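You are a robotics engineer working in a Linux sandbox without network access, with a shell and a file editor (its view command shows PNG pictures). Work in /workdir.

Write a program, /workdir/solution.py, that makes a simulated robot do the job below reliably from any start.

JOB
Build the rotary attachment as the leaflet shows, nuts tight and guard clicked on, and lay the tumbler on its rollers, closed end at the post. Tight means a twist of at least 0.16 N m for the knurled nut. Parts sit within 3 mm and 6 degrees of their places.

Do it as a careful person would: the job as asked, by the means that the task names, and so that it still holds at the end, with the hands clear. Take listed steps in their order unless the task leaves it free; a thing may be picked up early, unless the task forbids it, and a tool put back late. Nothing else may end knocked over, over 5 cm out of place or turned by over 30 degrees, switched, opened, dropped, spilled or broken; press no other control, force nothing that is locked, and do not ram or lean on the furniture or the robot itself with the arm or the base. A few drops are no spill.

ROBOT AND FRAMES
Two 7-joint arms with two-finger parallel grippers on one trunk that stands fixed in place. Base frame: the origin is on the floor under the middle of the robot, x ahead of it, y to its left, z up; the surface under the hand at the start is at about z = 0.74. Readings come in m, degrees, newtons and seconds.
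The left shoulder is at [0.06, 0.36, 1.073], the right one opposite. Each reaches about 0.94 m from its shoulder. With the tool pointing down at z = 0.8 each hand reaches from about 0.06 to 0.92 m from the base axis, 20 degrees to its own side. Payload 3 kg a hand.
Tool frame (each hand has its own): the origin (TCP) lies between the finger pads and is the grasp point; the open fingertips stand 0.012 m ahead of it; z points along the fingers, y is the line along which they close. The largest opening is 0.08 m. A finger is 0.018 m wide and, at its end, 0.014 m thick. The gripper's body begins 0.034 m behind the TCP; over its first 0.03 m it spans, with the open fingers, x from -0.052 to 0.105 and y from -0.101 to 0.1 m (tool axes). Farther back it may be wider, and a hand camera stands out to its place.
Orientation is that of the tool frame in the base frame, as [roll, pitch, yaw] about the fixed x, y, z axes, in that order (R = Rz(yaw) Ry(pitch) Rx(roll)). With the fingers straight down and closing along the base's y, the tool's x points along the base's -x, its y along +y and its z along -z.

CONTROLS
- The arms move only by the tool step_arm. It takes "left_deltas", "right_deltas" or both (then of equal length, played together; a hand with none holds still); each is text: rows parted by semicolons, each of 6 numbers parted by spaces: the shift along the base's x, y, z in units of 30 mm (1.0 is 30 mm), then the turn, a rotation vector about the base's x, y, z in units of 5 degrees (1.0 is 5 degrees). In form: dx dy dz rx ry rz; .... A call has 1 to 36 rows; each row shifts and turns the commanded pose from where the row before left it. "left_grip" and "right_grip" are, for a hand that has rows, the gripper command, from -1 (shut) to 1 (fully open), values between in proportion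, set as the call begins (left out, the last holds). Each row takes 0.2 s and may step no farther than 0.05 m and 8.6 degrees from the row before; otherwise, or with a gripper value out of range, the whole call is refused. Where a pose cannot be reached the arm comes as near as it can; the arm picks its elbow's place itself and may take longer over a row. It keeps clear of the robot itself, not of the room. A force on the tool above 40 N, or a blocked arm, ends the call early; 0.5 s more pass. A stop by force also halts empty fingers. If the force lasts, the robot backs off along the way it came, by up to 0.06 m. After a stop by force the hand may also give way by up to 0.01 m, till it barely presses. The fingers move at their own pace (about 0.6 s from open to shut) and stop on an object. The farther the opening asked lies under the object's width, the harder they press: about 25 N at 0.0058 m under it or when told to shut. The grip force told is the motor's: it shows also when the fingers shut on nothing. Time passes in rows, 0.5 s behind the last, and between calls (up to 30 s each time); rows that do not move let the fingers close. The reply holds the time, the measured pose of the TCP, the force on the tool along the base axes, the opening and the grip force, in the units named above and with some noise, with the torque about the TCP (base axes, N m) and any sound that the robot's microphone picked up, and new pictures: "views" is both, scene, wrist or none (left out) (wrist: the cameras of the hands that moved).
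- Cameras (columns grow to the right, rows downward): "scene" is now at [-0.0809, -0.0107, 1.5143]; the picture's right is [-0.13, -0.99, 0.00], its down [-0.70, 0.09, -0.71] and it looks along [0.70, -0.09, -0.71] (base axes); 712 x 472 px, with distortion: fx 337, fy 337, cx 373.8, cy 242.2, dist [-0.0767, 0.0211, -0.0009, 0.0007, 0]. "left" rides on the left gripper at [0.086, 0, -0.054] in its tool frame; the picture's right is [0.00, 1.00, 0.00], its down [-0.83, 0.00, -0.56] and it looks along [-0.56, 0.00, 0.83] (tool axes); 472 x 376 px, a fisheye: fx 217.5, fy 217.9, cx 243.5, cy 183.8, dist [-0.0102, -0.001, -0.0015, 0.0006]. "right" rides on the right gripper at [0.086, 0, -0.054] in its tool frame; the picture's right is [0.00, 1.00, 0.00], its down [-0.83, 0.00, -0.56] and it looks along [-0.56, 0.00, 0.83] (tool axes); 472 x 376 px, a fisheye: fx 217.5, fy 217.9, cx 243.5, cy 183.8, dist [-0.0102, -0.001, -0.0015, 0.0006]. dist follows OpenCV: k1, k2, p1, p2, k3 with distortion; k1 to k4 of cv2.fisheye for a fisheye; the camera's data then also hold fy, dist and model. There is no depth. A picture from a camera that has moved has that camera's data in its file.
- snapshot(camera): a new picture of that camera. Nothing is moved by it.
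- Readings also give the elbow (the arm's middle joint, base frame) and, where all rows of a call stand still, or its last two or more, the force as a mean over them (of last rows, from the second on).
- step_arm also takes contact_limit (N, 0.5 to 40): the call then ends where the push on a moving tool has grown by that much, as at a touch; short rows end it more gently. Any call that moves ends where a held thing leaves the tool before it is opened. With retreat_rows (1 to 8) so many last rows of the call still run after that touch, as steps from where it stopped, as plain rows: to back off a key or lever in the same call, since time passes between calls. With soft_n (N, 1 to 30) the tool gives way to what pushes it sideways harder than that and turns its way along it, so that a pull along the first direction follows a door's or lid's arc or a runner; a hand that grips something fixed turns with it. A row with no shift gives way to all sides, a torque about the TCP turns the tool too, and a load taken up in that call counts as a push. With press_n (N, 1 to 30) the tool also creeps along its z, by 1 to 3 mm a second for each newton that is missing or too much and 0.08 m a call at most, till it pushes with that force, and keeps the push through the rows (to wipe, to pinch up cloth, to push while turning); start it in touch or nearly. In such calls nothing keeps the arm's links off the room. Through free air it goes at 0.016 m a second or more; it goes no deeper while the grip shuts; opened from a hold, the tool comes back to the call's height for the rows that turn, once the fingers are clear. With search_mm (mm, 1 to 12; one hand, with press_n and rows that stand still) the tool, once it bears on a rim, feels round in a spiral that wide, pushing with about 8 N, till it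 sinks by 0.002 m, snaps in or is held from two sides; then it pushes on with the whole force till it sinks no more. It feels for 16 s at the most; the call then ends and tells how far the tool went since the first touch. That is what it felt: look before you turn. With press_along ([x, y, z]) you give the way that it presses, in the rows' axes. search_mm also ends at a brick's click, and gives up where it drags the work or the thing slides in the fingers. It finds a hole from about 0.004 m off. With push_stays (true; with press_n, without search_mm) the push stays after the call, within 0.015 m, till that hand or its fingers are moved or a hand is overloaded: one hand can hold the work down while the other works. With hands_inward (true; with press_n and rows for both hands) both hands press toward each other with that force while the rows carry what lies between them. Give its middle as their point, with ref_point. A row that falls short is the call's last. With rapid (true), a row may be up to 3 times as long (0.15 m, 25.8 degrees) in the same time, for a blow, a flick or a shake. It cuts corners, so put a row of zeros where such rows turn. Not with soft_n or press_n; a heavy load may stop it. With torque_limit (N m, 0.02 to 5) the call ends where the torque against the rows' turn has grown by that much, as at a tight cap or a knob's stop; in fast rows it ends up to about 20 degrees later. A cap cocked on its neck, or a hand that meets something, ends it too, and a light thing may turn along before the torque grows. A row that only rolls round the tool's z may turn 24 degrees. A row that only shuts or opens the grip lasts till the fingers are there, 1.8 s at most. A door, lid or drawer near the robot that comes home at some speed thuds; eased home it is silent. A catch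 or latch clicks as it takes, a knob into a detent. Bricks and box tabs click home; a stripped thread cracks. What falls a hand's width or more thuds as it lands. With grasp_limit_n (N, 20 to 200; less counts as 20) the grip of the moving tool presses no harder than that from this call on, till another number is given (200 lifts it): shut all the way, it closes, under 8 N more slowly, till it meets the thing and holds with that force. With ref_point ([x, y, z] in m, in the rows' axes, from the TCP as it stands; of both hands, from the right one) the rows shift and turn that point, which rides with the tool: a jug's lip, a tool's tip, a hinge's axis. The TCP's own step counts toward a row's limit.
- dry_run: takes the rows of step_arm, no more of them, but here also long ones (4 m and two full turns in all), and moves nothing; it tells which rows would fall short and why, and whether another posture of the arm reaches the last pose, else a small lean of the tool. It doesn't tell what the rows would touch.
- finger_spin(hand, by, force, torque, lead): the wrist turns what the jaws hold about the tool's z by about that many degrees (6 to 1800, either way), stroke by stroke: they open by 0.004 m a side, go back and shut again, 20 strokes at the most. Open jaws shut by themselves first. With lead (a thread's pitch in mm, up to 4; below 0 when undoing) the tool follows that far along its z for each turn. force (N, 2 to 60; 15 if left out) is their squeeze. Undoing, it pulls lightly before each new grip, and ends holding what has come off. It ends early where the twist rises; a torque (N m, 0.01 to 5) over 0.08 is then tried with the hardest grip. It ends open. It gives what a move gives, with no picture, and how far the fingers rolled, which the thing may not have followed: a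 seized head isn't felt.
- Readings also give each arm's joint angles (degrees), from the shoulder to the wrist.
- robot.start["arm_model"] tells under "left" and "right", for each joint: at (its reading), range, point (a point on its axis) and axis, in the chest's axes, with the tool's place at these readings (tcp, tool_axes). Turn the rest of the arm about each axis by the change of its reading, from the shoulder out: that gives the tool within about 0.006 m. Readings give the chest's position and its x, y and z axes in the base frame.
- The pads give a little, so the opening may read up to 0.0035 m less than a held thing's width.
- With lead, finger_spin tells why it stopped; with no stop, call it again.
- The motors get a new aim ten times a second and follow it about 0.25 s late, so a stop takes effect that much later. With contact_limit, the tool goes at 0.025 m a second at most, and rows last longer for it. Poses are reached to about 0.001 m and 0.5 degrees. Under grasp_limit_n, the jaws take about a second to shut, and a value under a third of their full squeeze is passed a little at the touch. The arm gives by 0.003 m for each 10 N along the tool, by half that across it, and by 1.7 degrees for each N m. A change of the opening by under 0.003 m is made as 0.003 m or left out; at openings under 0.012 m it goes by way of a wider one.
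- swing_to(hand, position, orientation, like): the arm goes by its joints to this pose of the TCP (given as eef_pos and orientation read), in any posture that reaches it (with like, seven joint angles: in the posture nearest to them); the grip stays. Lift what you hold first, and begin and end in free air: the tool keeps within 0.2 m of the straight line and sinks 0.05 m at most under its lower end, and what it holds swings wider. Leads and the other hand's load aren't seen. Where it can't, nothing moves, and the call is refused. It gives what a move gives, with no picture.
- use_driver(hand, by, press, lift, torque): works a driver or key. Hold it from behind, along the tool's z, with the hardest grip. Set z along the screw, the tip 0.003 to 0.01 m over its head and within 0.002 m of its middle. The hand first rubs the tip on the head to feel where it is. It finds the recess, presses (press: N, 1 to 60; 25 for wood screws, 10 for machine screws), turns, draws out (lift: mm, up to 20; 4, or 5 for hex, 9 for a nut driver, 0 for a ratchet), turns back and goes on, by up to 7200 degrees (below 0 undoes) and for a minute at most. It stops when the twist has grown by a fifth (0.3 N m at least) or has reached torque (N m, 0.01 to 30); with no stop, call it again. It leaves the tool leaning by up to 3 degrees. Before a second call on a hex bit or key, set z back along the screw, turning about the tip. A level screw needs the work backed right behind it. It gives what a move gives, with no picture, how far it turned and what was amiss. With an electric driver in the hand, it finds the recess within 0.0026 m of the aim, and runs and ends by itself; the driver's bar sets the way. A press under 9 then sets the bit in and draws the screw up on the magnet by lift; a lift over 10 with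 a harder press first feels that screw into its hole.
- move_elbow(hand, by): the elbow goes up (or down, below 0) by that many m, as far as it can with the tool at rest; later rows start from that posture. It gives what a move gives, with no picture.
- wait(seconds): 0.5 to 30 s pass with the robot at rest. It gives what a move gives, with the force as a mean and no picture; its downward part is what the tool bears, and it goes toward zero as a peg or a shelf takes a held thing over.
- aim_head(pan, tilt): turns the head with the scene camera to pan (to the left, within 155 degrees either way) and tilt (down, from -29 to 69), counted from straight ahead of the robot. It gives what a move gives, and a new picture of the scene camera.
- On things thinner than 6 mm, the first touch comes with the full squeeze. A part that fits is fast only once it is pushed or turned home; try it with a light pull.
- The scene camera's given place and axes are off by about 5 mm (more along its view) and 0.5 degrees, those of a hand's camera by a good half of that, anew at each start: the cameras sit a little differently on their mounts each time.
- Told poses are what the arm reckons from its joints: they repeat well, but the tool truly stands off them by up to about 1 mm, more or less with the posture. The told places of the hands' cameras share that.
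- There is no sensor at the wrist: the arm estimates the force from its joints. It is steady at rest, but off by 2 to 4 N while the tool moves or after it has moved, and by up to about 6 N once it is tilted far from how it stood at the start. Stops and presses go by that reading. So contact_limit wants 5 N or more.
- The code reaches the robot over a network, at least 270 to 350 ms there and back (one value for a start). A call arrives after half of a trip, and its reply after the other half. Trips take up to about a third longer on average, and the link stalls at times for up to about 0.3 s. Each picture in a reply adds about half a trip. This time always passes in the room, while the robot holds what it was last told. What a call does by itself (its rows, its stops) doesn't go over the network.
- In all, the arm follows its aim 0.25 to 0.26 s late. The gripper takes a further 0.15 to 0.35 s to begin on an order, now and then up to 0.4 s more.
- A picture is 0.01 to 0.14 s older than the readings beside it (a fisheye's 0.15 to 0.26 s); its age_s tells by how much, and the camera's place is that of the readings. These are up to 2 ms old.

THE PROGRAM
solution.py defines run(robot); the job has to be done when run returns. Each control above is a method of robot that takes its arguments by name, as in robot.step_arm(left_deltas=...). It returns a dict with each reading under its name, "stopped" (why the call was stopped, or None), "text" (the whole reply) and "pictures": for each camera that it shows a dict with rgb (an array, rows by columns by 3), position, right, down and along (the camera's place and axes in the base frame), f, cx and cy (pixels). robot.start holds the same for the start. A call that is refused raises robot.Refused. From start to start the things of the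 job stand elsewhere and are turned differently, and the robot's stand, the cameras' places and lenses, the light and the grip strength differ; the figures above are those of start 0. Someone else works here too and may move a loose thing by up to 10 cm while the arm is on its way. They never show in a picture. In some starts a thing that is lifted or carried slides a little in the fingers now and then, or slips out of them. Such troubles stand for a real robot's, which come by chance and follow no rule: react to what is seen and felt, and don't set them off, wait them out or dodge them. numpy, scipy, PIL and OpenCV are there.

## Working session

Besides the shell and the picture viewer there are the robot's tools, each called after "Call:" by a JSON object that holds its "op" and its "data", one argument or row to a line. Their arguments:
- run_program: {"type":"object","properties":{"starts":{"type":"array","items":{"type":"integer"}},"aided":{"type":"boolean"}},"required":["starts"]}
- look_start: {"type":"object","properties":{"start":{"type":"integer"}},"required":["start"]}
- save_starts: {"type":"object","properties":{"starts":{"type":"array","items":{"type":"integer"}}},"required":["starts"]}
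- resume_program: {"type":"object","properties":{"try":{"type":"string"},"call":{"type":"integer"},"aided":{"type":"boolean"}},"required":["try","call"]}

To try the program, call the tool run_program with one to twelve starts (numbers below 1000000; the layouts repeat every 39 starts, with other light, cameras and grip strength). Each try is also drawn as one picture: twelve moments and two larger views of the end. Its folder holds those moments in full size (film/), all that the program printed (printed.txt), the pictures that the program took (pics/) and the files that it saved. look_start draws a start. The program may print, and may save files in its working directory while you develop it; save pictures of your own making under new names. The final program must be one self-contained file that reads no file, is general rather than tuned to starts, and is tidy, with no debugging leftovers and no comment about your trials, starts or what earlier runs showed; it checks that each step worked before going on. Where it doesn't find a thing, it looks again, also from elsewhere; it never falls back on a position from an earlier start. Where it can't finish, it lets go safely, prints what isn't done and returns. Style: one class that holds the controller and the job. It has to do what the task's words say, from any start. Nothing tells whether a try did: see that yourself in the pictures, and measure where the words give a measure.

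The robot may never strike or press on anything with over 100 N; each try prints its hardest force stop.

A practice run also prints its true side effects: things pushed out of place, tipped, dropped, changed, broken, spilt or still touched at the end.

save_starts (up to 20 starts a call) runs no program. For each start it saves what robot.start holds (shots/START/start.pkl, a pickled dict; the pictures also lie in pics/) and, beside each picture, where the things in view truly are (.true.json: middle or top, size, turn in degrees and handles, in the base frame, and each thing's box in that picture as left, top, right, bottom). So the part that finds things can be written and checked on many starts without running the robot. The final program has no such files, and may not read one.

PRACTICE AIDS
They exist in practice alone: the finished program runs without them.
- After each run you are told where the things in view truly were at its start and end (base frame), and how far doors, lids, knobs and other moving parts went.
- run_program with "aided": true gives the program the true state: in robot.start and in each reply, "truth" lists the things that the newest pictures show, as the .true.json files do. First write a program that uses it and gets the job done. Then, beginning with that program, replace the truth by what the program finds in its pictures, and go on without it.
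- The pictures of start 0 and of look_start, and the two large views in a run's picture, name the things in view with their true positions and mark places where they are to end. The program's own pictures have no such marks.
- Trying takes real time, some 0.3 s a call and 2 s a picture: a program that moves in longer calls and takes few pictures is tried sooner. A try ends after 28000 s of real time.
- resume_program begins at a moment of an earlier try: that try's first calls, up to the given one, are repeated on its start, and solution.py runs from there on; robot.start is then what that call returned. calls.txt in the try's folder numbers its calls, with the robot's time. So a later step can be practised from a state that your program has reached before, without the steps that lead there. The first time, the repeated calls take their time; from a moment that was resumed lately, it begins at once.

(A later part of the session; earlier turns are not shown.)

```bash
cd /workdir && cat parts/e_job.py | head -330
```

```text
# ----------------------------------------------------------------------------------------- the job

CAMERA_ON_TOOL = np.array([0.086, 0, -0.054]), unit([-0.56, 0, 0.83])
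STAYING = (3 * MM, 3 * MM, 0.5 * MM, 0.0015, 0.0015, 0.03)
ON_PINS = (1 * MM, 1 * MM, 3 * MM, 0.04, 0.04, 0.03)
HOVER = 55 * MM
EMPTY = 6 * MM
NUT_PITCH = 1 * MM
NUT_OPEN, NUT_SOFT = 31 * MM, 19.5 * MM
NUT_TWIST = 0.16
EASY_POSTURE = [5, 3, 5, 123, 0, 54, 11]


class RotaryBuilder:
    """Drives the two arms through the leaflet's steps. A step that goes wrong raises RuntimeError."""

    def __init__(self, robot):
        self.robot = robot
        self.reply = robot.start
        self.cameras = {}
        self.aims = {hand: self.tool(hand) for hand in HANDS}
        self.things = []
        self.base = None
        self.desk = self.table_top = None
        self.strangers = None
        self.working = None
        self.held = self.dropped = None
        self.heard = ''
        self.setbacks = self.unrest = 0
        self.troubled = False
        self.chance = np.random.default_rng(0)

    def note(self, text):
        print(f'{self.reply["clock"]:6.1f} s  {text}')

    # Moving

    def tool(self, hand):
        turn = Rotation.from_euler('xyz', self.reply[f'{hand}_orientation'], degrees=True)
        return frame(self.reply[f'{hand}_eef_pos'], turn.as_matrix())

    def opening(self, hand):
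        return self.reply[f'{hand}_width']

    def anchored(self, hand):
        """Whether the fingers squeeze something that they do not carry."""
        return self.held is None and self.opening(hand) > 0.01 and self.reply[f'{hand}_gripper_force'] > 3

    def play(self, hand, poses, opening=None, look=False, **options):
        """Steps a hand through poses, a row each. Tells whether it got through without a stop."""
        poses = list(poses)
        poses += poses[-1:] * look
        if opening is not None:
            options[f'{hand}_grip'] = float(np.clip(opening / 0.04 - 1, -1, 1))
        for first in range(0, len(poses), 36):
            path = [self.aims[hand]] + poses[first:first + 36]
            rows = [np.r_[(b[:3, 3] - a[:3, 3]) / 0.03, np.degrees(rotvec(b[:3, :3] @ a[:3, :3].T)) / 5]
                    for a, b in zip(path, path[1:])]
            options[f'{hand}_deltas'] = ';'.join(' '.join(f'{v:.4f}' for v in row) for row in rows)
            if look and first + 36 >= len(poses):
                options['views'] = 'wrist'
            try:
                self.reply = self.robot.step_arm(**options)
            except self.robot.Refused as refusal:
                raise RuntimeError(f'a move was refused: {refusal}')
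            self.heard += str(self.reply.get('heard') or '')
            self.follow(hand, path, 'contact_limit' in options)
            if self.held:
                self.held.pose = self.tool(hand) @ self.held.in_hand
                if self.opening(hand) < EMPTY or 'left the tool' in (self.reply['stopped'] or ''):
                    self.held, self.dropped = None, self.held
                    raise RuntimeError(f'the {self.dropped.kind.name} slipped out of the fingers')
            if self.reply['stopped']:
                return False
        return True

    def follow(self, hand, path, touching):
        """Keeps track of the commanded pose. The tool misses it by a little each time; a clear miss in free air means that it has drifted."""
        tool, aim = self.tool(hand), path[-1]
        miss = tool[:3, 3] - aim[:3, 3]
        if "row's line" in self.reply['text']:
            way = unit(aim[:3, 3] - path[0][:3, 3])
            self.aims[hand] = shifted(aim, way * (miss @ way))
        elif self.reply['stopped'] or 'measured one' in self.reply['text'] or np.linalg.norm(miss) > 0.012:
            self.aims[hand] = tool
        elif np.allclose(path[0], aim) or self.anchored(hand) or (touching and np.linalg.norm(miss) > 1.2 * MM):
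            self.aims[hand] = aim
        else:
            turn = cv2.Rodrigues(0.25 * rotvec(tool[:3, :3] @ aim[:3, :3].T))[0]
            self.aims[hand] = frame(tool[:3, 3] - 0.75 * np.clip(miss, -0.9 * MM, 0.9 * MM), turn @ aim[:3, :3])

    def move(self, hand, pose, pace=0.045, **options):
        return self.play(hand, blend(hand, self.aims[hand], pose, pace), **options)

    def grip(self, hand, opening, rows=1):
        self.play(hand, [self.aims[hand]] * rows, opening)

    def home_in(self, hand, *poses):
        """Moves slowly through some poses nearby."""
        stops = [self.aims[hand], *poses]
        if not self.play(hand, [pose for a, b in zip(stops, stops[1:]) for pose in blend(hand, a, b, 0.02)]):
            raise RuntimeError(f'the {hand} hand was stopped: {self.reply["stopped"]}')

    def others(self, *excepted):
        return [thing for thing in self.things if all(thing is not other for other in excepted)]

    def ground(self, *without):
        return terrain(self.others(self.held, *without), self.strangers)

    def path_to(self, hand, goal, opening):
        """Rows that lead up, over everything on the way, and down to a pose.

        A load is carried gently and low, so that a fall does little harm, yet high enough for it to fall clear of the fingers.
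        """
        start, load = self.aims[hand], self.held
        if np.linalg.norm(goal[:2, 3] - start[:2, 3]) < 6 * MM and np.linalg.norm(rotvec(goal[:3, :3] @ start[:3, :3].T)) < 0.1:
            return blend(hand, start, goal)
        track, ground = np.array([start] + blend(hand, start, goal, 0.024 if load else 0.012)), self.ground()
        tips, body = hand_points(round(opening / MM))
        points = np.vstack([tips, body] + ([carry(load.in_hand, load.kind.skin)] if load else []))
        room = np.minimum(headroom(ground.clear, spread_over(track, points)) - 15 * MM,
                          headroom(ground.far, posture(hand, track)[0]) - WRIST_RADIUS)
        if load:
            tall = np.ptp(spread_over(track @ load.in_hand, load.kind.skin)[..., 2], axis=1)
            needs = track[:, 2, 3] - np.minimum(room, lowest(track, opening) - TABLE - tall - 5 * MM)
            needs[[0, -1]] = np.maximum(needs[[0, -1]], track[[0, -1], 2, 3])
            rows = list(map(lifted, track, arch(needs)))
            return blend(hand, start, rows[0], 0.03) + rows[1:] + blend(hand, rows[-1], goal, 0.03)
        level = (track[:, 2, 3] - room).max() if room.min() < 0 else 0
        corners = [start, *(lifted(pose, level) for pose in (start, goal) if pose[2, 3] < level), goal]
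        return [pose for a, b in zip(corners, corners[1:]) for pose in blend(hand, a, b)]

    def travel(self, hand, goal, opening=None, look=False):
        """Takes a hand to a pose, after the other one has made way."""
        if self.working not in (None, hand):
            self.park(self.working)
        self.working = hand
        if not self.held and abs(self.reply[f'{hand}_joint angles'][0]) > 100:
            self.untwist(hand)
        path = self.path_to(hand, goal, max(self.opening(hand), opening or 0))
        if not self.play(hand, path, opening, look):
            raise RuntimeError(f'the {hand} hand was stopped on its way: {self.reply["stopped"]}')
        if np.linalg.norm(self.tool(hand)[:3, 3] - goal[:3, 3]) > 0.01:
            raise RuntimeError(f'the {hand} hand did not get to its place')
        if self.raise_elbow(hand):
            self.play(hand, [goal], look=look)

    def raise_elbow(self, hand):
        """Brings the elbow back up if it has swung aside, as it does bit by bit when the wrist turns. Tells whether it had."""
        if abs(self.reply[f'{hand}_joint angles'][2]) < 24:
            return False
        try:
            self.reply = self.robot.move_elbow(hand=hand, by=0.3)
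        except self.robot.Refused:
            return False
        return True

    def untwist(self, hand):
        """Turns the shoulder back if it has come round the wrong way, which cuts the reach. With the upper arm upright, the hand stays put."""
        place = (0.59, 0.26 * HANDS[hand], 1.03)
        self.play(hand, self.path_to(hand, frame(place, pointing(0, 0)), self.opening(hand)))
        self.raise_elbow(hand)
        with contextlib.suppress(self.robot.Refused):
            self.reply = self.robot.swing_to(hand=hand, position=list(place), orientation=[180, 0, 180], like=EASY_POSTURE)
            self.aims[hand] = self.tool(hand)

    def rise(self):
        """Takes the working hand straight up, above anything that may stand about unseen."""
        hand = self.working
        if hand and self.aims[hand][2, 3] < TABLE + 0.15:
            self.travel(hand, lifted(self.aims[hand], TABLE + 0.16))

    def park(self, hand):
        self.working = hand
        self.travel(hand, frame((0.42, 0.45 * HANDS[hand], 1.0), pointing(0, 0)))
        self.working = None

    # Looking

    def view(self, hand):
        """The newest picture of a hand's camera."""
        if hand not in (self.reply.get('pictures') or {}):
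            self.reply = {**self.reply, **self.robot.snapshot(camera=hand)}
        picture, tool = self.reply['pictures'][hand], self.tool(hand)
        return view_of(picture, self.cameras.setdefault(hand, camera_of(picture, tool)), tool, self.opening(hand))

    def look_at(self, hand, point, yaw, distance=0.28):
        """A view of a point, from as near to the asked side as the arm allows; None if it allows none."""
        tools, costs = [], []
        for turn, lean, away in itertools.product(range(-90, 91, 15), (-15, 0, 15), (1, 1.2, 1.5)):
            R = pointing(yaw + turn, lean)
            tools.append(frame(point - R @ (CAMERA_ON_TOOL[0] + away * distance * CAMERA_ON_TOOL[1]), R))
            costs.append(abs(turn) / 25 + 6 * (away - 1))
        tools = np.array(tools)
        tools[:, 2, 3] = np.maximum(tools[:, 2, 3], TABLE + (0.09 if self.strangers is not None else 0.17))
        costs = costs + rate(hand, np.array([shifted(tool, -0.025 * Z) for tool in tools]), 0.08, self.ground())
        if not np.isfinite(costs.min()):
            return None
        self.travel(hand, tools[costs.argmin()], None if self.held else 0.08, look=True)
        return self.view(hand)

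    def recognise(self, thing, views):
        """Fits a loose thing to views, in its look-alike poses too. Tells whether they show it; if not, it keeps its pose."""
        others = self.others(thing)
        fits = [thing_of(thing.kind, thing.pose @ twin) for twin in [np.eye(4)] + thing.kind.twins * (not thing.sure)]
        for guess in fits:
            locate(guess, views, others, NEAR_SPANS)
        best = clearest(guess for guess in fits if guess is fits[0] or outdoes(views, guess, fits[0], others))
        distance, turn = mismatch(thing.kind, thing.pose, best.pose)
        shown = best.quality > CONVINCING * (0.7 if distance < 3 * MM and turn < 5 else 1)
        thing.pose, thing.quality = best.pose if shown else thing.pose, best.quality
        return shown

    def confirm(self, thing, views=None):
        """Brings a loose thing's pose up to date; it is sought anew if it is gone. Tells whether the given views were enough."""
        if views and self.recognise(thing, views):
            return True
        if not ((views := self.look_around(thing)) and self.recognise(thing, views)):
            self.note(f'the {thing.kind.name} is not where it was; looking for it')
            self.things, strangers = self.others(thing), self.strangers
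            self.strangers = relief_of([thing], strangers)
            found = self.hunt(thing.kind, middle(thing))
            self.strangers = cleared(strangers, found)
        return False

    def believable(self, thing, views):
        """Whether a find is well inside two of the views, and not inside some known thing."""
        seen = sum(sample(open_field(view), project(view, middle(thing))) > 0.5 for view in views)
        rivals = [other for other in self.things if other.kind.seats and thing.kind.seats]
        return thing.quality > CONVINCING and seen > 1 and not any(overlap(thing, other) for other in rivals)

    def identify(self, kind, guesses, views, thorough):
        """The thing that the best of some rough guesses leads to in the views."""
        tried = [thing_of(kind, guess) for guess in guesses]
        for thing in tried:
            locate(thing, views, self.things, (10, 6, 4), thorough)
            if thing.quality > 0.6 * CONVINCING:
                locate(thing, views, self.things, (4, 2.5, 1.5), thorough)
        return clearest(tried)

    def seek(self, kind, views, wanted, area=AREA, thorough=False):
        """Up to so many things of a kind that these views show and that are not known yet, best first."""
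        def either_way(guess):
            symmetric = abs(guess[2, 2]) > 0.9 and len(kind.turns) > 1
            return [guess] + [turned(guess, rot(Z, 180), carry(guess, kind.core))] * (not symmetric)

        def keep(thing, up, doubt):
            thing.quality, thing.up = thing.quality - doubt, up
            if self.believable(thing, views) and all(other.quality < thing.quality for other in found if overlap(thing, other)):
                found[:] = [other for other in found if not overlap(thing, other)] + [thing]

        def enough(things):
            return sum(thing.quality > CERTAIN for thing in things) >= wanted

        found = []
        for up in kind.rests:
            for rank, guess in enumerate(itertools.islice(scan(kind, up, views, self.things, area, self.table_top), wanted + 4)):
                best = self.identify(kind, either_way(guess), views, thorough)
                if kind is MOTOR and rank < 3 and best.quality < CERTAIN:
                    yaws = [rot(Z, yaw) for yaw in range(0, 360, 12)]
                    guess = best_coloured(kind, guess, views, self.things, yaws, lattice(32, 32, 0))[0]
                    best = clearest([best, self.identify(kind, either_way(guess), views, thorough)])
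                keep(best, up, 0.04 * (up is not kind.rests[0]))
                if enough(thing for thing in found if thing.up is up):
                    break
            if enough(found) and not (kind.loose or thorough):
                break
        if thorough and not enough(found):
            for rank, guess in zip(range(8), tumbled(kind, views, self.things, area, self.desk, self.table_top, self.chance)):
                guesses = [guess, turned(guess, swing(guess[:3, 2], Z), carry(guess, kind.core))]
                guesses += [pose @ twin for pose in guesses for twin in kind.twins]
                if kind is MOTOR and rank < 2:
                    nearest = sorted(views, key=lambda view: np.linalg.norm(eye_of(view)[:3, 3] - guess[:3, 3]))[:4]
                    turns = Rotation.random(600, self.chance).as_matrix()
                    guesses = best_coloured(kind, guess, nearest, self.things, turns, lattice(8, 8, 8))[:8]
                keep(self.identify(kind, guesses, views, True), None, 0.02)
                if enough(found):
                    break
        return sorted(found, key=lambda thing: -thing.quality)[:wanted]

    def look_around(self, thing):
        """Two near views of a thing, from different sides."""
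        point = middle(thing)
        return [view for yaw in (-45, 45) if (view := self.look_at(self.hand_for(point[1]), point, yaw, 0.18))]

    def hand_for(self, y):
        return 'left' if y > 0.1 or (y > -0.1 and self.working == 'left') else 'right'

    def hunt(self, kind, near):
        """Looks for one more thing of a kind: from several sides around a point, then all over the table."""
        around = np.clip([(near[i] - 0.18, near[i] + 0.18) for i in (0, 1)], *np.transpose(AREA)[..., None])
        rounds = [(around, [(near[0], near[1], yaw) for yaw in (0, 70, -70)])]
        for y in sorted((-0.25, 0.05, 0.35), key=lambda y: abs(y - near[1])):
            rounds.append((AREA, [(x, y, yaw) for x, yaw in ((0.6, 45), (0.85, 0), (0.7, -45))]))
        self.rise()
        for area, stops in rounds:
            views = []
            for x, y, yaw in stops:
                views += filter(None, [self.look_at(self.hand_for(y), np.array([x, y, TABLE]), yaw)])
                for thing in self.seek(kind, views, 2, area, thorough=True) if len(views) > 1 else ():
                    if thing.quality > CERTAIN or yaw < 0:
                        self.things.append(thing)
                        if self.recognise(thing, self.look_around(thing) or views) and thing.quality > CONVINCING:
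                            self.strangers = cleared(self.strangers, thing)
                            return thing
                        self.things.pop()
        self.setbacks += 3
        raise RuntimeError(f'no {kind.name} was found')

    def unexplained(self, near):
        """The middle of the unknown thing on the desk that is nearest to a point; that point if there is none."""
        _, _, sizes, centres = cv2.connectedComponentsWithStats(((self.strangers > TABLE + 5 * MM) & self.desk).astype(np.uint8))
        places = [np.r_[MAP_CORNER + centre[::-1] * MM, TABLE] for centre in centres[1:][sizes[1:, -1] > 150]]
        return min(places, key=lambda place: np.linalg.norm(place - near), default=near)

    def round_up(self, kind):
        """Looks for a thing of a kind if one is missing. Tells whether all are known."""
        if self.missing(kind):
            self.hunt(kind, self.unexplained(self.base.pose[:3, 3]))
        return not self.missing(kind)

    def survey(self):
        """Finds the base and maps the table around it."""
        views = [self.view(hand) for hand in HANDS]
        further = [(hand, np.array([x, 0.15 * side, TABLE])) for x in (0.75, 0.6, 0.9) for hand, side in HANDS.items()]
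        while not self.find_base(views):
            if not further:
                raise RuntimeError('the base was not found')
            views += filter(None, [self.look_at(*further.pop(0), 0, 0.4)])
        self.map_table(self.tour())
```

```bash
cd /workdir && cat parts/e_job.py | tail -n +331
```

```text
        return True

    def tour(self):
        """Views of the table from all sides of the base."""
        stations = {'right': (((-0.02, -0.30), 0), ((-0.02, -0.12), 80), ((-0.12, -0.12), 40), ((-0.04, -0.05), -15)),
                    'left': (((0.04, 0.30), 0), ((-0.12, 0.30), 20), ((-0.10, 0.10), -85), ((-0.03, 0.08), 0))}
        return [view for hand in sorted(stations, key=lambda hand: hand != self.working) for offset, yaw in stations[hand]
                if (view := self.look_at(hand, self.base.pose[:3, 3] + (*offset, 0), yaw))]

    def find_base(self, views):
        ways = [thing_of(BASE, guess @ frame(turn=rot(Z, flip)))
                for guess in itertools.islice(scan(BASE, Z, views, [], AREA), 1) for flip in (0, 180)]
        for way in ways:
            fit([way], views, [], [RESTING], spans=(12, 8, 5, 3))
        ways = [way for way in ways if way.quality > 0.2]
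        if ways:
            self.base = clearest(ways)
            self.things = [self.base]
        return bool(ways)

    def find_leaflet(self, views):
        """Finds the leaflet, which leans behind the base and faces the robot, so as to keep clear of it."""
        behind = (self.base.pose[0, 3] + 0.06, AREA[0][1] + 0.05), AREA[1]
        ways = [thing_of(LEAFLET, guess @ frame(turn=rot(Z, 180 * (guess[0, 0] < 0))))
                for guess in itertools.islice(scan(LEAFLET, Z, views, self.things, behind), 4)]
        for way in ways:
            fit([way], views, self.things, [RESTING], spans=(12, 8, 6, 4, 2.5, 1.5))
        self.things += sorted((way for way in ways if way.quality > 0.7 * CONVINCING), key=lambda way: -way.quality)[:1]

    def map_table(self, views):
        """Calibrates the hand cameras on the base, then finds the parts and whatever else stands about."""
        cameras = list(self.cameras.values())
        self.find_base(views)
        fit(self.things, views, [], [RESTING], spans=(8, 6, 4, 2.5, 1.5), cameras=cameras)
        if self.base.quality < CONVINCING:
            raise RuntimeError('the base was not recognised')
        self.find_leaflet(views)
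        self.desk, self.table_top = table_outlines(views, self.base.pose[1, 3])
        for kind in (TRAY, ROLLER, TUMBLER, MOTOR, GUARD, BAR, POST, BLOCK, NUT):
            for thing in self.seek(kind, views, len(kind.seats) or 1):
                thing.sure = thing.quality > CERTAIN and thing.up is kind.rests[0] and kind is not NUT
                self.things.append(thing)
        for roller in self.loose(ROLLER):
            if roller.pose[2, 3] > TABLE + 0.018:
                yaw = math.degrees(math.atan2(roller.pose[1, 2], roller.pose[0, 2]))
                self.things.append(thing_of(CRADLE, frame((*roller.pose[:2, 3], TABLE), rot(Z, yaw))))
        for tray in self.loose(TRAY):
            ends = [side * carry(inverse(tray.pose), middle(thing))[1] for kind, side in ((BAR, 1), (POST, -1)) for thing in self.loose(kind)]
            tray.pose = tray.pose @ frame(turn=rot(Z, 180 * (sum(ends) < 0)))
        sure = [thing for thing in self.things if any(thing.kind is kind for kind in (BASE, TRAY, BLOCK, MOTOR, GUARD, POST))]
        fit(sure, views, self.things, [RESTING] * len(sure), spans=(2.5, 1.5), cameras=cameras)
        self.fill_in(views)

    def take_stock(self):
        """Finds all loose parts anew, since one that falls may knock others."""
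        self.rise()
        views = self.tour()
        self.sight_base(views)
        for thing in self.loose():
            was = thing.pose
            if not self.recognise(thing, views):
                self.things = self.others(thing)
            elif np.all(np.less(mismatch(thing.kind, was, thing.pose), (3 * MM, 8))):
                thing.pose = was
        self.fill_in(views)

    def fill_in(self, views):
        """Seeks the missing parts in any pose, maps what remains as obstacles and has a near look at the finds."""
        known = len(self.things)
        for kind in ORDER:
            self.things += self.seek(kind, views, self.missing(kind), thorough=True) if self.missing(kind) else []
        self.strangers = carve(views, self.things, self.desk, self.table_top)
        for thing in self.things[known:]:
            if not (self.recognise(thing, self.look_around(thing) or views) and thing.quality > CONVINCING):
                self.things, self.strangers = self.others(thing), relief_of([thing], self.strangers)

    def missing(self, kind):
        return max(0, len(kind.seats) - sum(thing.kind is kind for thing in self.things))

    def loose(self, kind=None):
        return [thing for thing in self.things if thing.seat is None and (thing.kind is kind if kind else thing.kind.seats)]

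    def seated(self, kind=None):
        return [thing for thing in self.things if thing.seat is not None and (kind is None or thing.kind is kind)]

    def assembly(self, parts, pose):
        """The base with some of its parts, as one thing that stands level at a pose."""
        shape = BASE.shape + [moved(solid, thing.seat) for thing in parts for solid in thing.kind.shape]
        yaw = math.degrees(math.atan2(pose[1, 0], pose[0, 0]))
        return Record(kind=Record(shape=shape, middle=BASE.middle), pose=frame((*pose[:2, 3], TABLE), rot(Z, yaw)))

    def sight_base(self, views, search=True):
        """Brings the place of the base, and of all that sits on it, up to date. Tells whether the views show it."""
        fixed = [thing for thing in self.seated() if not thing.kind.round]
        whole = self.assembly(fixed, self.base.pose)
        fit([whole], views, self.others(self.base, *fixed), [STAYING], (8, 5, 3, 1.5))
        if search and whole.quality < 1.1 * CONVINCING:
            offsets = [step * np.array([math.cos(a), math.sin(a), 0]) for step in (0.012, 0.03, 0.06) for a in range(6)]
            guesses = [shifted(self.base.pose, offset) for offset in [0, *offsets]]
            guesses += [guess @ frame(turn=rot(Z, flip)) for flip in (0, 180)
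                        for guess in itertools.islice(scan(BASE, Z, views, [], AREA), 1)]
            for guess in guesses:
                other = self.assembly(self.seated(), guess)
                for spans in ((25, 16, 12, 8), (8, 5, 3, 1.5)):
                    fit([other], views, self.others(self.base, *self.seated()), [RESTING], spans)
                whole = clearest([whole, other])
                if whole.quality > CERTAIN:
                    break
        if whole.quality < (0.9 if search else 0.65) * CONVINCING:
            return False
        self.base.pose, self.base.quality = whole.pose, whole.quality
        for thing in self.seated():
            thing.pose = self.base.pose @ thing.seat
        return True

    def track_base(self, hand):
        """Sights the base in the newest view, or else from farther off. Tells whether the hand stayed where it was."""
        if self.sight_base([self.view(hand)]):
            return True
        self.note('the base is not where it was; looking for it')
        views = []
        for yaw in (0, 50, -50):
            views += filter(None, [self.look_at(hand, self.base.pose[:3, 3], yaw, 0.33)])
            if len(views) > 1 and self.sight_base(views):
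                return False
        raise RuntimeError('the base was not found')

    def sight_held(self, view):
        """Finds how the held thing sits in the fingers: as it was taken, unless the view clearly shows otherwise."""
        thing, others = self.held, self.others(self.held)
        best = pinched(thing, thing.taken, view, others)
        for twin in thing.kind.twins * (not thing.sure):
            guess = pinched(thing, thing.taken @ twin, view, others)
            best = guess if outdoes([view], guess, best, others) else best
        thing.quality = best.quality
        if best.quality < 0.8 * CONVINCING:
            raise RuntimeError(f'the {thing.kind.name} is not seen clearly in the fingers')
        thing.pose, thing.taken, thing.in_hand = best.pose, best.taken, inverse(view.tool) @ best.pose

    # Planning

    def leg(self, hand, thing, ground, picks, spots, rests, **options):
        """The cheapest way for a hand to take a thing to one of some spots, given what the grasps and the spots cost."""
        grasps = grasps_of(thing.kind)
        costs, tools = grasp_costs(hand, thing.kind, spots, PUT_SPARE, ground, picks[0][0] + grasps.cost, **options)
        spot, grasp = np.unravel_index((costs + rests[:, None]).argmin(), costs.shape)
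        return Record(cost=costs[spot, grasp] + rests[spot] + 0.3 * (self.working not in (None, hand)), hand=hand, thing=thing,
                      ground=ground, grip=grasps.tool[grasp], width=grasps.width[grasp], target=spots[spot], rest=rests[spot],
                      tools=[picks[1][0, grasp], tools[spot, grasp]], stops=[], rough=False)

    def picks(self, thing, ground):
        """For each hand, the grasps on a thing as it lies. When a step drags on, chance makes others come first."""
        noise = self.unrest * self.chance.random(len(grasps_of(thing.kind).cost))
        return {hand: grasp_costs(hand, thing.kind, [thing.pose], ground.spare, ground, noise) for hand in HANDS}

    def hop(self, thing, ground, picks, stops):
        """The cheapest leg to a stopover."""
        leg = cheapest(self.leg(hand, thing, ground, picks[hand], *stop, ease=True, tries=12) for hand in HANDS for stop in stops)
        if ground.slack and leg.cost > 12 + min((costs.min() for _, costs in stops), default=np.inf):
            leg = cheapest([leg, *self.fetches(thing, ground, stops)])
        leg.stops = stops
        return leg

    def fetches(self, thing, ground, stops):
        """Yields legs that take a thing any old how, from where no square grasp has room."""
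        for hand in HANDS:
            for (cost, tool, width), (spots, rests) in itertools.product(rough_grips(hand, thing, ground), stops):
                grip = inverse(thing.pose) @ tool
                costs, tools = holds(hand, thing.kind, spots, grip[None], np.array([width]), PUT_SPARE, ground, ease=True)
                spot = np.argmin(costs[:, 0] + rests)
                yield Record(cost=cost + costs[spot, 0] + rests[spot] + 4 + self.unrest * self.chance.random(), hand=hand, thing=thing,
                             ground=ground, grip=grip, width=width, target=spots[spot], rest=rests[spot], tools=[tool, tools[spot, 0]], rough=True)

    def route(self, thing, goal, ground, stops):
        """The first leg of the cheapest way to a goal: straight there, or by way of stopovers."""
        picks, extra = self.picks(thing, ground), np.array([turning_cost(thing.kind, thing.pose)])
        best = cheapest(self.leg(hand, thing, ground, picks[hand], [goal], extra) for hand in HANDS)
        for thorough, enough in ((False, HOP_COST + 2), (True, 22)):
            if best.cost > enough and (ground.slack or np.isfinite([costs for costs, _ in picks.values()]).any()):
                best = cheapest([best, self.hop(thing, ground, picks, stops(thorough))])
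        return best

    def grounds(self):
        """Ways to map the table without some things, ever more daring, with a cost for the risk."""
        return ((0, self.ground), (7, lambda *without: tight(self.ground(*without))),
                (25, lambda *without: tight(terrain(self.others(*without), None))))

    def finals(self, kind, goal):
        """For each hand, what each grasp costs at a goal, if need be after other parts have made way."""
        return {hand: np.min([grasp_costs(hand, kind, [goal], PUT_SPARE, ground(*without), risk + toll)[0][0]
                              for risk, ground in self.grounds() for toll, without in ((0, ()), (10, self.loose()))], 0) for hand in HANDS}

    def aside(self, thing, plan=None):
        """A leg that takes a thing off the base and away from where work is to be done, above all that of a plan."""
        kind = thing.kind
        work = [middle(other) for other in self.loose() if other is not thing]
        work = np.array(work + [carry(self.base.pose, (u * MM, 0, 0)) for u in ROWS * 2 + (-113,)])
        allowed = self.desk & (relief_of([self.base]) == np.float32(TABLE))
        if plan:
            allowed &= ~in_the_way(plan, TABLE + np.ptp(kind.skin @ kind.rests[0]))

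        def dislike(places):
            nearness = np.maximum(0, 1 - np.linalg.norm(places[:, None, :2] - work[:, :2], axis=2) / 0.18) ** 2
            outside = 15 * np.maximum(0, places[:, 0] - 0.78) + 40 * kind.round * np.maximum(0, 0.67 - places[:, 0])
            return 12 * nearness.sum(1) + (4 if kind.round else 2) * distance_from(middle(thing))(places) + outside

        ups = kind.rests[:1] if angle(thing.pose[2, :3], kind.rests[0]) < 30 else kind.rests
        stops = stopovers(kind, ups, self.finals(kind, self.base.pose @ kind.seats[-1]), self.ground(), allowed, dislike, most=14)
        best = cheapest(())
        for risk, ground in self.grounds()[:2] if stops else ():
            if np.isinf(best.cost):
                best = self.hop(thing, ground(thing), self.picks(thing, ground(thing)), stops)
                best.cost += risk + HOP_COST - min(costs.min() for _, costs in stops)
        return best

    def clear_plan(self, solve, kind):
        """What solve(ground maker) plans, unless a loose part should make way first: then the leg that moves it."""
        best, spare = cheapest(()), [thing for thing in self.loose() if thing.kind is not kind]
        for risk, ground in self.grounds():
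            if best.cost > risk + 4:
                best = cheapest([best, dearer(solve(ground), risk)])
            if best.cost > risk + HOP_COST + 5 and spare:
                free = solve(lambda *without: ground(*without, *spare))
                if free.cost + risk + HOP_COST + 3 < best.cost:
                    blockers = [thing for thing in spare if np.isinf(rate(free.hand, np.array(free.tools), free.width + free.ground.spare / 2, ground(
                        free.thing, *(other for other in spare if other is not thing)))).any()]
                    for thing in blockers:
                        after = cheapest([solve(lambda *without: ground(*without, thing)), dearer(free, 8 * (len(blockers) - 1))])
                        best = cheapest([best, dearer(self.aside(thing, after), after.cost + risk + 1)])
        return best

    def strays(self):
        """The loose things that lie on the base."""
        return [thing for thing in self.loose()
                if gap(BASE.sign, carry(inverse(self.base.pose), middle(thing)) * [1, 1, 0] + 0.01 * Z) < 0]

    def plan(self, kind, goal):
        """The next leg toward having one of the loose things of a kind at a goal. Whatever lies on the base goes first."""
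        for thing in self.loose(kind) if self.setbacks in (2, 5) else ():
            self.confirm(thing)
        if not self.loose(kind):
            self.round_up(kind)
        strays = self.strays()
        for thing in strays:
            if thing.kind is not kind and self.setbacks < 4 and np.isfinite((leg := self.aside(thing)).cost):
                return leg
        things = [thing for thing in strays if thing.kind is kind and self.setbacks < 4] or self.loose(kind)

        @lru_cache(None)
        def stops(thorough):
            dislike = distance_from(np.array([0.68, np.clip((middle(things[0])[1] + goal[1, 3]) / 2, -0.05, 0.15)]))
            ups, hops = (kind.rests, 3) if thorough else (kind.rests[:1], 1)
            return stopovers(kind, ups, self.finals(kind, goal), self.ground(), self.desk, dislike, hops)

        def solve(ground):
            best = cheapest(())
            for thing in sorted(things, key=lambda t: np.linalg.norm(middle(t) - goal[:3, 3])):
                if best.cost > HOP_COST + 2:
                    best = cheapest([best, self.route(thing, goal, ground(thing), stops)])
            return best

        return self.clear_plan(solve, kind)

    def tow(self, thing):
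        """The best way to slide a thing to where it can be gripped, with shut fingertips on its top: a hand, its pose and a shift."""
        kind, ground, points = thing.kind, tight(self.ground(thing)), carry(thing.pose, thing.kind.skin)

        def buried(shift):
            return (points[:, 2] < under(ground.bare, points + shift) - 2 * MM).mean()

        shifts = [length * rot(Z, heading)[0] for heading in range(0, 360, 20) for length in (0.025, 0.05, 0.09, 0.14)]
        shifts = np.array([shift for shift in shifts if under(self.desk, points + shift).mean() >= under(self.desk, points).mean()
                           and max(buried(share * shift) for share in np.linspace(0.1, 1, 10)) < buried(0) + 0.02] + [0.01 * X])
        ends = [shifted(thing.pose, shift - max(0, headroom(ground.bare, points + shift)) * Z) for shift in shifts]
        grasps = np.min([grasp_costs(hand, kind, ends, ground.spare, ground, tries=12)[0].min(1) for hand in HANDS], 0)
        crowd = under(cv2.GaussianBlur(np.minimum(ground.bare - TABLE, 0.07), (0, 0), 35), middle(thing) + shifts)
        merits = np.minimum(grasps, 15) + 300 * crowd + 10 * (shifts[:, 0] + np.linalg.norm(shifts, axis=1))
        tops = points[points[:, 2] > points[:, 2].max() - 1.5 * MM]
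        tools, options = touching(tops[self.chance.permutation(len(tops))[:16]], (0, 15, 30, 45, -15, -30)), []
        for hand in HANDS:
            costs = rate(hand, tools, 0, ground) + 100 * np.linalg.norm((tools[:, :3, 3] - middle(thing))[:, :2], axis=1)
            for row in np.argsort(costs)[:min(60, np.isfinite(costs).sum())]:
                track = np.array([shifted(tools[row], share * shift) for shift in shifts for share in (0.25, 0.5, 0.75, 1)])
                totals = rate(hand, track, 0, ground).reshape(-1, 4).mean(1) + merits + self.unrest * self.chance.random(len(shifts))
                options.append(Record(cost=0.3 * costs[row] + totals.min(), hand=hand, tool=tools[row], shift=shifts[totals.argmin()]))
        return cheapest(options)

    def stroke(self, nut, ground):
        """The best clockwise stroke on a seated nut, long and with a deep grip: a hand and its tool poses, ten degrees apart."""
        grasps, options = grasps_of(NUT), []
        for hand, (grip, cost) in itertools.product(HANDS, zip(grasps.tool, grasps.cost)):
            if grip[2, 2] < -0.75:
                tools = np.array([frame(nut.pose[:3, 3], rot(Z, -yaw)) @ grip for yaw in range(0, 720, 10)])
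                able = np.tile(np.isfinite(rate(hand, tools[:36], NUT_OPEN, ground) + crowding(tools[:36], NUT_SOFT, ground)), 2)
                first, count = max(((i, np.argmin(np.r_[able[i:i + 28], False])) for i in range(36)), key=lambda run: run[1])
                cost = 2 * cost + (25 / (count - 1) if count > 3 else np.inf) + 6 * (1 + grip[2, 2]) + 0.3 * (hand != self.working)
                options.append(Record(cost=cost, hand=hand, thing=nut, ground=ground, width=0.026, tools=list(tools[first:first + count]),
                                      grip=inverse(nut.pose) @ tools[first], sweep=10 * (count - 1)))
        return cheapest(options)
```

```bash
cd /workdir && cat parts/f_job.py
```

```text
    # Handling

    def take(self, leg):
        """Looks at a thing from just above and grips it. Tells False if it lay otherwise than the leg needs."""
        hand, thing, kind = leg.hand, leg.thing, leg.thing.kind
        grip, width, tool = leg.grip, leg.width, leg.tools[0]
        opening = min(width + leg.ground.spare, 0.08)
        expected = thing.pose = tool @ inverse(grip)
        way = way_out(tool, opening, kind, thing.pose)
        hover = max(HOVER, carry(thing.pose, kind.skin)[:, 2].max() + 0.008 - lowest(tool[None], opening)[0])
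        self.travel(hand, shifted(tool, hover * way), opening, look=True)
        if not self.confirm(thing, [self.view(hand)]):
            return False
        tools = np.array([shifted(thing.pose @ grip, lift * way) for lift in (0, MM, 2 * MM)])
        roomy = np.isfinite(rate(hand, tools, opening, tight(leg.ground)))
        if not (roomy.any() and np.all(np.less(mismatch(kind, expected, thing.pose), (0.01, 15)))):
            return False
        tool = tools[roomy.argmax()]
        grip = inverse(thing.pose) @ tool
        self.home_in(hand, shifted(tool, (hover - 0.02) * way))
        if not self.move(hand, tool, 0.007, contact_limit=9) and self.tool(hand)[2, 3] > tool[2, 3] + 2 * MM:
            raise RuntimeError(f'the fingers met something on the way down to the {kind.name}')
        self.grip(hand, 0)
        slack = (inverse(self.tool(hand)) @ tool)[:3, 3] * [1, 0, 1]
        if leg.rough and self.opening(hand) > EMPTY:
            width, square = self.opening(hand), squared(kind, grip, self.opening(hand))
            grip = grip if square is None else square
        if not width - 3.5 * MM < self.opening(hand) < width + 2 * MM:
            raise RuntimeError(f'the fingers did not close on the {kind.name} as they should')
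        thing.in_hand = thing.taken = shifted(inverse(grip), slack)
        thing.width, thing.home, thing.square = width, thing.pose, not leg.rough
        up = upward(tool) @ tool[:3, :3]
        thing.axes, self.held = np.array([np.cross(Y, up), Y, up]).T, thing
        return True

    def let_go(self, hand):
        """Opens the fingers a little and draws them up, for a look at what they held."""
        thing, self.held = self.held, None
        self.grip(hand, min(self.opening(hand) + PUT_SPARE + 0.5 * MM, 0.08))
        tool = self.aims[hand]
        way = way_out(tool, self.opening(hand), thing.kind, tool @ thing.in_hand) if thing else upward(tool)
        clear = shifted(tool, BACK_OFF * way)
        above = shifted(clear, (HOVER - BACK_OFF) * upward(tool))
        if not self.play(hand, blend(hand, tool, clear, 0.02) + blend(hand, clear, above, 0.02), look=True):
            raise RuntimeError(f'the {hand} hand was stopped as it let go: {self.reply["stopped"]}')
        return self.view(hand)

    def put_away(self, hand, stops):
        """Sets the held thing down on the best of some stopovers or, if it is not held fit for them, anywhere else."""
        thing, ground, near = self.held, self.ground(), distance_from(np.array([0.68, 0.1 * HANDS[hand]]))
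        anywhere = [(spots, 50 + 5 * rank + near(np.array(spots)[:, :3, 3])) for rank, up in enumerate(thing.kind.rests)
                    if (spots := free_spots(thing.kind, up, ground, self.desk, near))]
        ways, opening = [], thing.width + PUT_SPARE
        for (spots, rests), (risk, margins) in itertools.product(stops + anywhere, ((0, ground), (4, tight(ground)))):
            costs, tools = holds(hand, thing.kind, spots, inverse(thing.in_hand)[None], np.array([opening]), 0, margins, ease=True)
            costs = costs[:, 0] + rests
            for row in np.argsort(costs)[:min(6, np.isfinite(costs).sum())]:
                tool = tools[row, 0]
                clear = shifted(tool, BACK_OFF * way_out(tool, opening, thing.kind, tool @ thing.in_hand))
                cost = costs[row] + risk + min(crowding(clear[None], opening, margins)[0], 60)
                ways.append(Record(cost=cost, tool=tool, spot=spots[row]))
        way = cheapest(ways)
        if np.isinf(way.cost):
            raise RuntimeError(f'there is no place to put the {thing.kind.name} down')
        self.travel(hand, shifted(way.tool, 0.015 * Z))
        self.move(hand, shifted(way.tool, -0.5 * MM * Z), 0.005, contact_limit=6)
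        square = thing.square and mismatch(thing.kind, way.tool @ thing.in_hand, way.spot)[1] < 3
        thing.pose, thing.sure = way.spot, thing.sure and square
        view = self.let_go(hand)
        self.confirm(thing, [view] if square else None)

    def shift(self, leg):
        """Moves a thing to a spot on the table."""
        if self.take(leg):
            self.put_away(leg.hand, leg.stops)

    def drag(self, thing):
        """Slides a thing that cannot be gripped where it lies toward open ground."""
        self.confirm(thing)
        way = self.tow(thing) if any(other is thing for other in self.things) else cheapest(())
        if np.isfinite(way.cost):
            self.travel(way.hand, shifted(way.tool, 0.03 * Z), 0)
            self.grip(way.hand, 0)
            self.move(way.hand, shifted(way.tool, -0.008 * Z), 0.004, contact_limit=6)
            start = self.aims[way.hand]
            path = [start] * 4 + blend(way.hand, start, shifted(start, way.shift), 0.009)
            self.play(way.hand, path, press_n=7, press_along=[0, 0, -1], soft_n=14)
            thing.pose, thing.sure = shifted(thing.pose, (self.aims[way.hand] - start)[:3, 3]), False
            self.let_go(way.hand)
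            self.confirm(thing)

    def insert(self, leg):
        """Carries the held thing over its place, lines it up by sight and lowers it there."""
        hand, thing, kind, ground = leg.hand, self.held, self.held.kind, leg.ground
        opening = thing.width + PUT_SPARE
        tool = hold(hand, kind, leg.target, inverse(thing.in_hand), opening, ground)
        if tool is None:
            raise RuntimeError(f'the {kind.name} cannot go to its place as it is held')
        seat = inverse(self.base.pose) @ tool @ thing.in_hand
        entry = shifted(seat, kind.entry)
        points = carry(self.base.pose @ entry, kind.skin)
        high, gate = 8 * MM - headroom(ground.near, points), 3 * MM - headroom(ground.close, points)

        def aim(place, lift):
            return shifted(self.base.pose @ place @ inverse(thing.in_hand), lift * Z)

        def check_room():
            if np.isinf(rate(hand, aim(seat, MM)[None], opening, tight(terrain(self.others(thing), None), 1.4))[0]):
                raise RuntimeError(f'the hand has no room to bring the {kind.name} home as it is held')

        top = max(carry(other.pose, other.kind.skin)[:, 2].max() for other in [self.base, *self.seated()])
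        for first in (max(high, top + 8 * MM - points[:, 2].min()), high):
            for lift in (first, high, high, high):
                self.travel(hand, aim(entry, lift), look=True)
                self.sight_held(self.view(hand))
                stayed = self.track_base(hand)
                check_room()
                if stayed and mismatch(kind, thing.pose, shifted(self.base.pose @ entry, high * Z))[0] < 6 * MM:
                    break
            else:
                raise RuntimeError(f'the {kind.name} cannot be lined up with its place')
            self.home_in(hand, aim(entry, high - 2 * MM), aim(entry, gate))
            if kind is TUMBLER:
                self.move(hand, aim(seat, gate), 0.004, contact_limit=6)
            if self.lower(hand, aim(entry if kind is NUT else seat, -0.5 * MM)[2, 3]):
                return seat
            self.move(hand, lifted(self.tool(hand), aim(entry, high)[2, 3]), 0.02)
        raise RuntimeError(f'the {kind.name} does not go in')

    def lower(self, hand, height):
        """Lowers the held thing till the tool is at a height. Tells whether it can be let go there.

        Held up on a pin's tip, it is rubbed round till it drops on. A block that binds halfway down its
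        long pin slides home by itself.
        """
        for tried, radius in enumerate((2.5, 3.5, 2.5, 4.5, None)):
            self.move(hand, lifted(self.aims[hand], height), 0.007, contact_limit=7)
            short = self.tool(hand)[2, 3] - height
            if short < 2.5 * MM or radius is None or self.held.kind is TUMBLER:
                return short < 3.5 * MM
            if self.held.kind is BLOCK and tried and 15 * MM < short < 33 * MM:
                return True
            self.note(f'the {self.held.kind.name} is held up {short / MM:.0f} mm above its place')
            start, times = self.aims[hand], np.linspace(0, 1, 23)
            swirl = radius * np.minimum(1, np.minimum(1.6 * times, 8 - 8 * times)) * np.exp(17j * times)
            depths = np.minimum(2.5 + 3.5 * times, short / MM + 1)
            rub = [shifted(start, np.array([side.real, side.imag, -depth]) * MM) for side, depth in zip(swirl, depths)]
            self.play(hand, rub, contact_limit=30)
            self.play(hand, [frame(self.tool(hand)[:3, 3], start[:3, :3])])

    def sits(self, thing, seat, views, within):
        """Whether the views show a thing in its seat; its pose is brought up to date either way."""
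        thing.pose = self.base.pose @ seat
        self.sight_base(views)
        seen = Record(kind=thing.kind, pose=self.base.pose @ seat)
        fit([seen], views, self.others(thing), [ON_PINS], (10, 6, 4, 2.5, 1.5))
        distance, turn = mismatch(thing.kind, seen.pose, self.base.pose @ seat)
        thing.pose, thing.quality, thing.off = seen.pose, seen.quality, distance
        return seen.quality > 0.85 * CONVINCING and distance < within and turn < 5

    def check(self, thing, seat, view):
        """Whether a thing sits in its seat, by the view at hand or else by a look from two sides. One view doesn't tell if the post leans."""
        if thing.kind is not POST and self.sits(thing, seat, [view], 2.5 * MM):
            return True
        return self.sits(thing, seat, self.look_around(thing), 3.5 * MM)

    def recover(self):
        """Brings the working hand back to being empty and clear after a step went wrong."""
        hand, fallen = self.working, self.dropped
        if self.held:
            self.put_away(hand, [([self.held.home], np.array([53]))])
        elif hand:
            self.let_go(hand)
        if fallen:
            self.things, self.dropped = self.others(fallen), None
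            self.take_stock()
            if self.missing(fallen.kind):
                self.hunt(fallen.kind, self.unexplained(middle(fallen)))

    # The leaflet's steps

    def persist(self, step, patience):
        """Repeats a step until it tells that it is done, recovering from so many setbacks. Tells whether it got done."""
        self.setbacks = 0
        for attempt in range(patience + 10):
            self.unrest = self.setbacks + max(0, attempt - 4) / 2
            try:
                if self.troubled:
                    self.recover()
                    self.troubled = False
                if step():
                    return True
            except (RuntimeError, ValueError) as trouble:
                self.note(trouble)
                self.setbacks, self.troubled = self.setbacks + 1, True
                if self.setbacks > patience:
                    break
        return False

    def mount(self, kind, seat):
        """Does one leg of bringing a loose thing of a kind into a seat. Tells whether it now sits there."""
        leg = self.plan(kind, self.base.pose @ shifted(seat, kind.entry * (kind is NUT)))
        if np.isinf(leg.cost) or (leg.ground.slack and self.setbacks in (5, 7)):
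            stuck = self.strays() or self.loose(kind)
            self.drag(leg.thing if np.isfinite(leg.cost) else stuck[self.setbacks % len(stuck)])
            raise RuntimeError(f'no hand had room for the {kind.name}')
        if leg.stops:
            self.shift(leg)
        elif self.take(leg):
            thing, leg.target, self.heard = self.held, self.base.pose @ seat, ''
            place = self.insert(leg)
            if self.check(thing, shifted(place, kind.entry * (kind is NUT)), self.let_go(leg.hand)):
                thing.seat, thing.pose = place, self.base.pose @ place
                thing.fast, thing.thread = kind is not NUT and kind is not GUARD, kind.entry[2]
                return True
            self.note(f'the {kind.name} does not sit in its place')
            self.confirm(thing)
        return False

    def twist(self, stroke, squeeze, degrees, step, **options):
        """Grips the nut, turns it clockwise, lets go and turns the hand back. Tells whether the turn was made in full."""
        hand, nut = stroke.hand, stroke.thing
        start = shifted(nut.pose @ stroke.grip, nut.thread * Z)
        quick = 22 if start[2, 2] < -0.99 else 11

        def after(turn):
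            return shifted(turned(start, rot(Z, -turn), nut.pose[:3, 3]), -min(nut.thread, turn / 360 * NUT_PITCH) * Z)

        if np.linalg.norm(start[:3, 3] - self.aims[hand][:3, 3]) > 0.5 * MM:
            self.home_in(hand, start)
        self.grip(hand, squeeze)
        if not 0.019 < self.opening(hand) < 0.0245:
            raise RuntimeError('the fingers did not close on the nut as they should')
        turns = np.linspace(0, degrees, math.ceil(degrees / min(step, quick)) + 2)[1:]
        free = self.play(hand, map(after, turns), rapid=step > 8, **options)
        if self.opening(hand) < 0.019:
            raise RuntimeError('the fingers slid off the nut')
        self.grip(hand, NUT_OPEN)
        made = degrees / 2 - math.degrees(rotvec(self.aims[hand][:3, :3] @ after(degrees / 2)[:3, :3].T)[2])
        made = float(np.clip(made, 0, degrees))
        sunk = min(nut.thread, made / 360 * NUT_PITCH)
        way_back = [shifted(turned(start, rot(Z, -turn), nut.pose[:3, 3]), -sunk * Z)
                    for turn in np.linspace(made, 0, math.ceil(made / quick) + 2)[1:]]
        nut.thread -= sunk
        if not self.play(hand, way_back, look=True, rapid=True):
            raise RuntimeError(f'the {hand} hand was stopped over the nut: {self.reply["stopped"]}')
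        if not self.sight_base([self.view(hand)], search=False):
            raise RuntimeError('the base has moved under the hand')
        return free

    def tighten(self, nut):
        """Runs a nut down its stud, pulls it up with the hardest grip and tries whether it resists the twist asked for."""
        stroke = self.clear_plan(lambda ground: self.stroke(nut, ground(nut)), NUT)
        if np.isinf(stroke.cost):
            raise RuntimeError('no hand has room to turn the nut')
        if stroke.thing is not nut:
            self.shift(stroke)
            return False
        hand, sweep, was = stroke.hand, stroke.sweep, nut.pose
        self.travel(hand, shifted(nut.pose @ stroke.grip, 0.04 * Z), NUT_OPEN, look=True)
        if not self.track_base(hand) or mismatch(NUT, was, nut.pose)[0] > 8 * MM:
            return False
        start = shifted(nut.pose @ stroke.grip, nut.thread * Z)
        self.home_in(hand, shifted(start, 0.02 * Z))
        if not self.move(hand, start, 0.005, contact_limit=9) and self.tool(hand)[2, 3] > start[2, 3] + 2 * MM:
            raise RuntimeError('the fingers met something on the way down to the nut')
        for _ in range(math.ceil(10 * 360 / sweep)):
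            if nut.thread - sweep / 360 * NUT_PITCH > 0.4 * MM:
                self.twist(stroke, NUT_SOFT, sweep, 22)
            elif not self.twist(stroke, 0, sweep, 11, torque_limit=1.2 * NUT_TWIST):
                break
        for _ in range(4):
            for _ in range(math.ceil(100 / sweep)):
                self.twist(stroke, 0, min(sweep, 100), 8)
            if resists := not self.twist(stroke, 0, min(sweep, 50), 4, torque_limit=1.2 * NUT_TWIST):
                break
        if not self.check(nut, nut.seat, self.let_go(hand)):
            raise RuntimeError('the nut is not down on its bar')
        if not resists:
            raise RuntimeError('the nut does not come tight')
        return True

    def click(self, guard):
        """Presses the guard down with shut fingers until it is heard to take."""
        tools = touching([carry(guard.pose, np.array([across, 0, 52]) * MM) for across in (0, 3, -3, 6, -6)], (0, 10, 20, 30))
        costs = lean_of(tools) / 20 + np.repeat([0, 0.3, 0.3, 0.6, 0.6], len(tools) // 5) + self.unrest * self.chance.random(len(tools))
        costs = {hand: rate(hand, tools, 0, self.ground(guard)) + costs + 0.3 * (hand != self.working) for hand in HANDS}
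        hand = min(HANDS, key=lambda hand: costs[hand].min())
        if np.isinf(costs[hand].min()):
            raise RuntimeError('no hand can press the guard')
        tool = shifted(tools[costs[hand].argmin()], 6 * MM * Z)
        self.travel(hand, shifted(tool, 0.01 * Z), 0)
        self.grip(hand, 0)
        self.home_in(hand, tool)
        self.move(hand, shifted(tool, -(0.022 + 0.004 * self.setbacks) * Z), 0.002, contact_limit=23 + 3 * self.setbacks)
        self.move(hand, shifted(self.tool(hand), HOVER * Z), 0.02)
        self.play(hand, [self.aims[hand]], 0.05, look=True)
        if not self.check(guard, guard.seat, self.view(hand)):
            raise RuntimeError('the guard is not in its place')
        if 'snap' not in self.heard and 'click' not in self.heard:
            raise RuntimeError('the guard did not click')
        return True

    def occupant(self, kind, seat):
        return next((thing for thing in self.seated(kind) if mismatch(kind, thing.seat, seat)[0] < 5 * MM), None)

    def build(self):
        """Goes through the leaflet's steps, as far as they can be done."""
        if self.strangers is None and not self.persist(self.survey, 2):
            return
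        for kind in ORDER:
            self.persist(lambda: self.round_up(kind), 0)
        for kind in ORDER:
            for seat in sorted(kind.seats, key=lambda seat: (seat[0, 3] > 0, -(self.base.pose @ seat)[0, 3])):
                if not self.occupant(kind, seat) and not self.persist(lambda: self.mount(kind, seat), 10):
                    return
                thing, fasten = self.occupant(kind, seat), self.tighten if kind is NUT else self.click
                thing.fast = thing.fast or self.persist(lambda: fasten(thing), 3)
                self.note(f'{kind.name}: ' + ('done' if thing.fast else 'in place, but not fast'))

    def withdraw(self):
        """Takes the working hand out of the way."""
        if self.working:
            self.park(self.working)
        return True

    def report(self):
        """Prints what is not done."""
        left = [f'{kind.name} not {"in place" if thing is None else "fast"}' for kind in ORDER for seat in kind.seats
                if (thing := self.occupant(kind, seat)) is None or not thing.fast]
        self.note('Not done: ' + ', '.join(left) if left else 'The attachment is built and the tumbler lies on its rollers.')

    def work(self):
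        try:
            self.build()
        finally:
            self.troubled = self.troubled or self.held is not None or any(map(self.anchored, HANDS))
            self.persist(self.withdraw, 2)
            self.report()


def run(robot):
    RotaryBuilder(robot).work()
```

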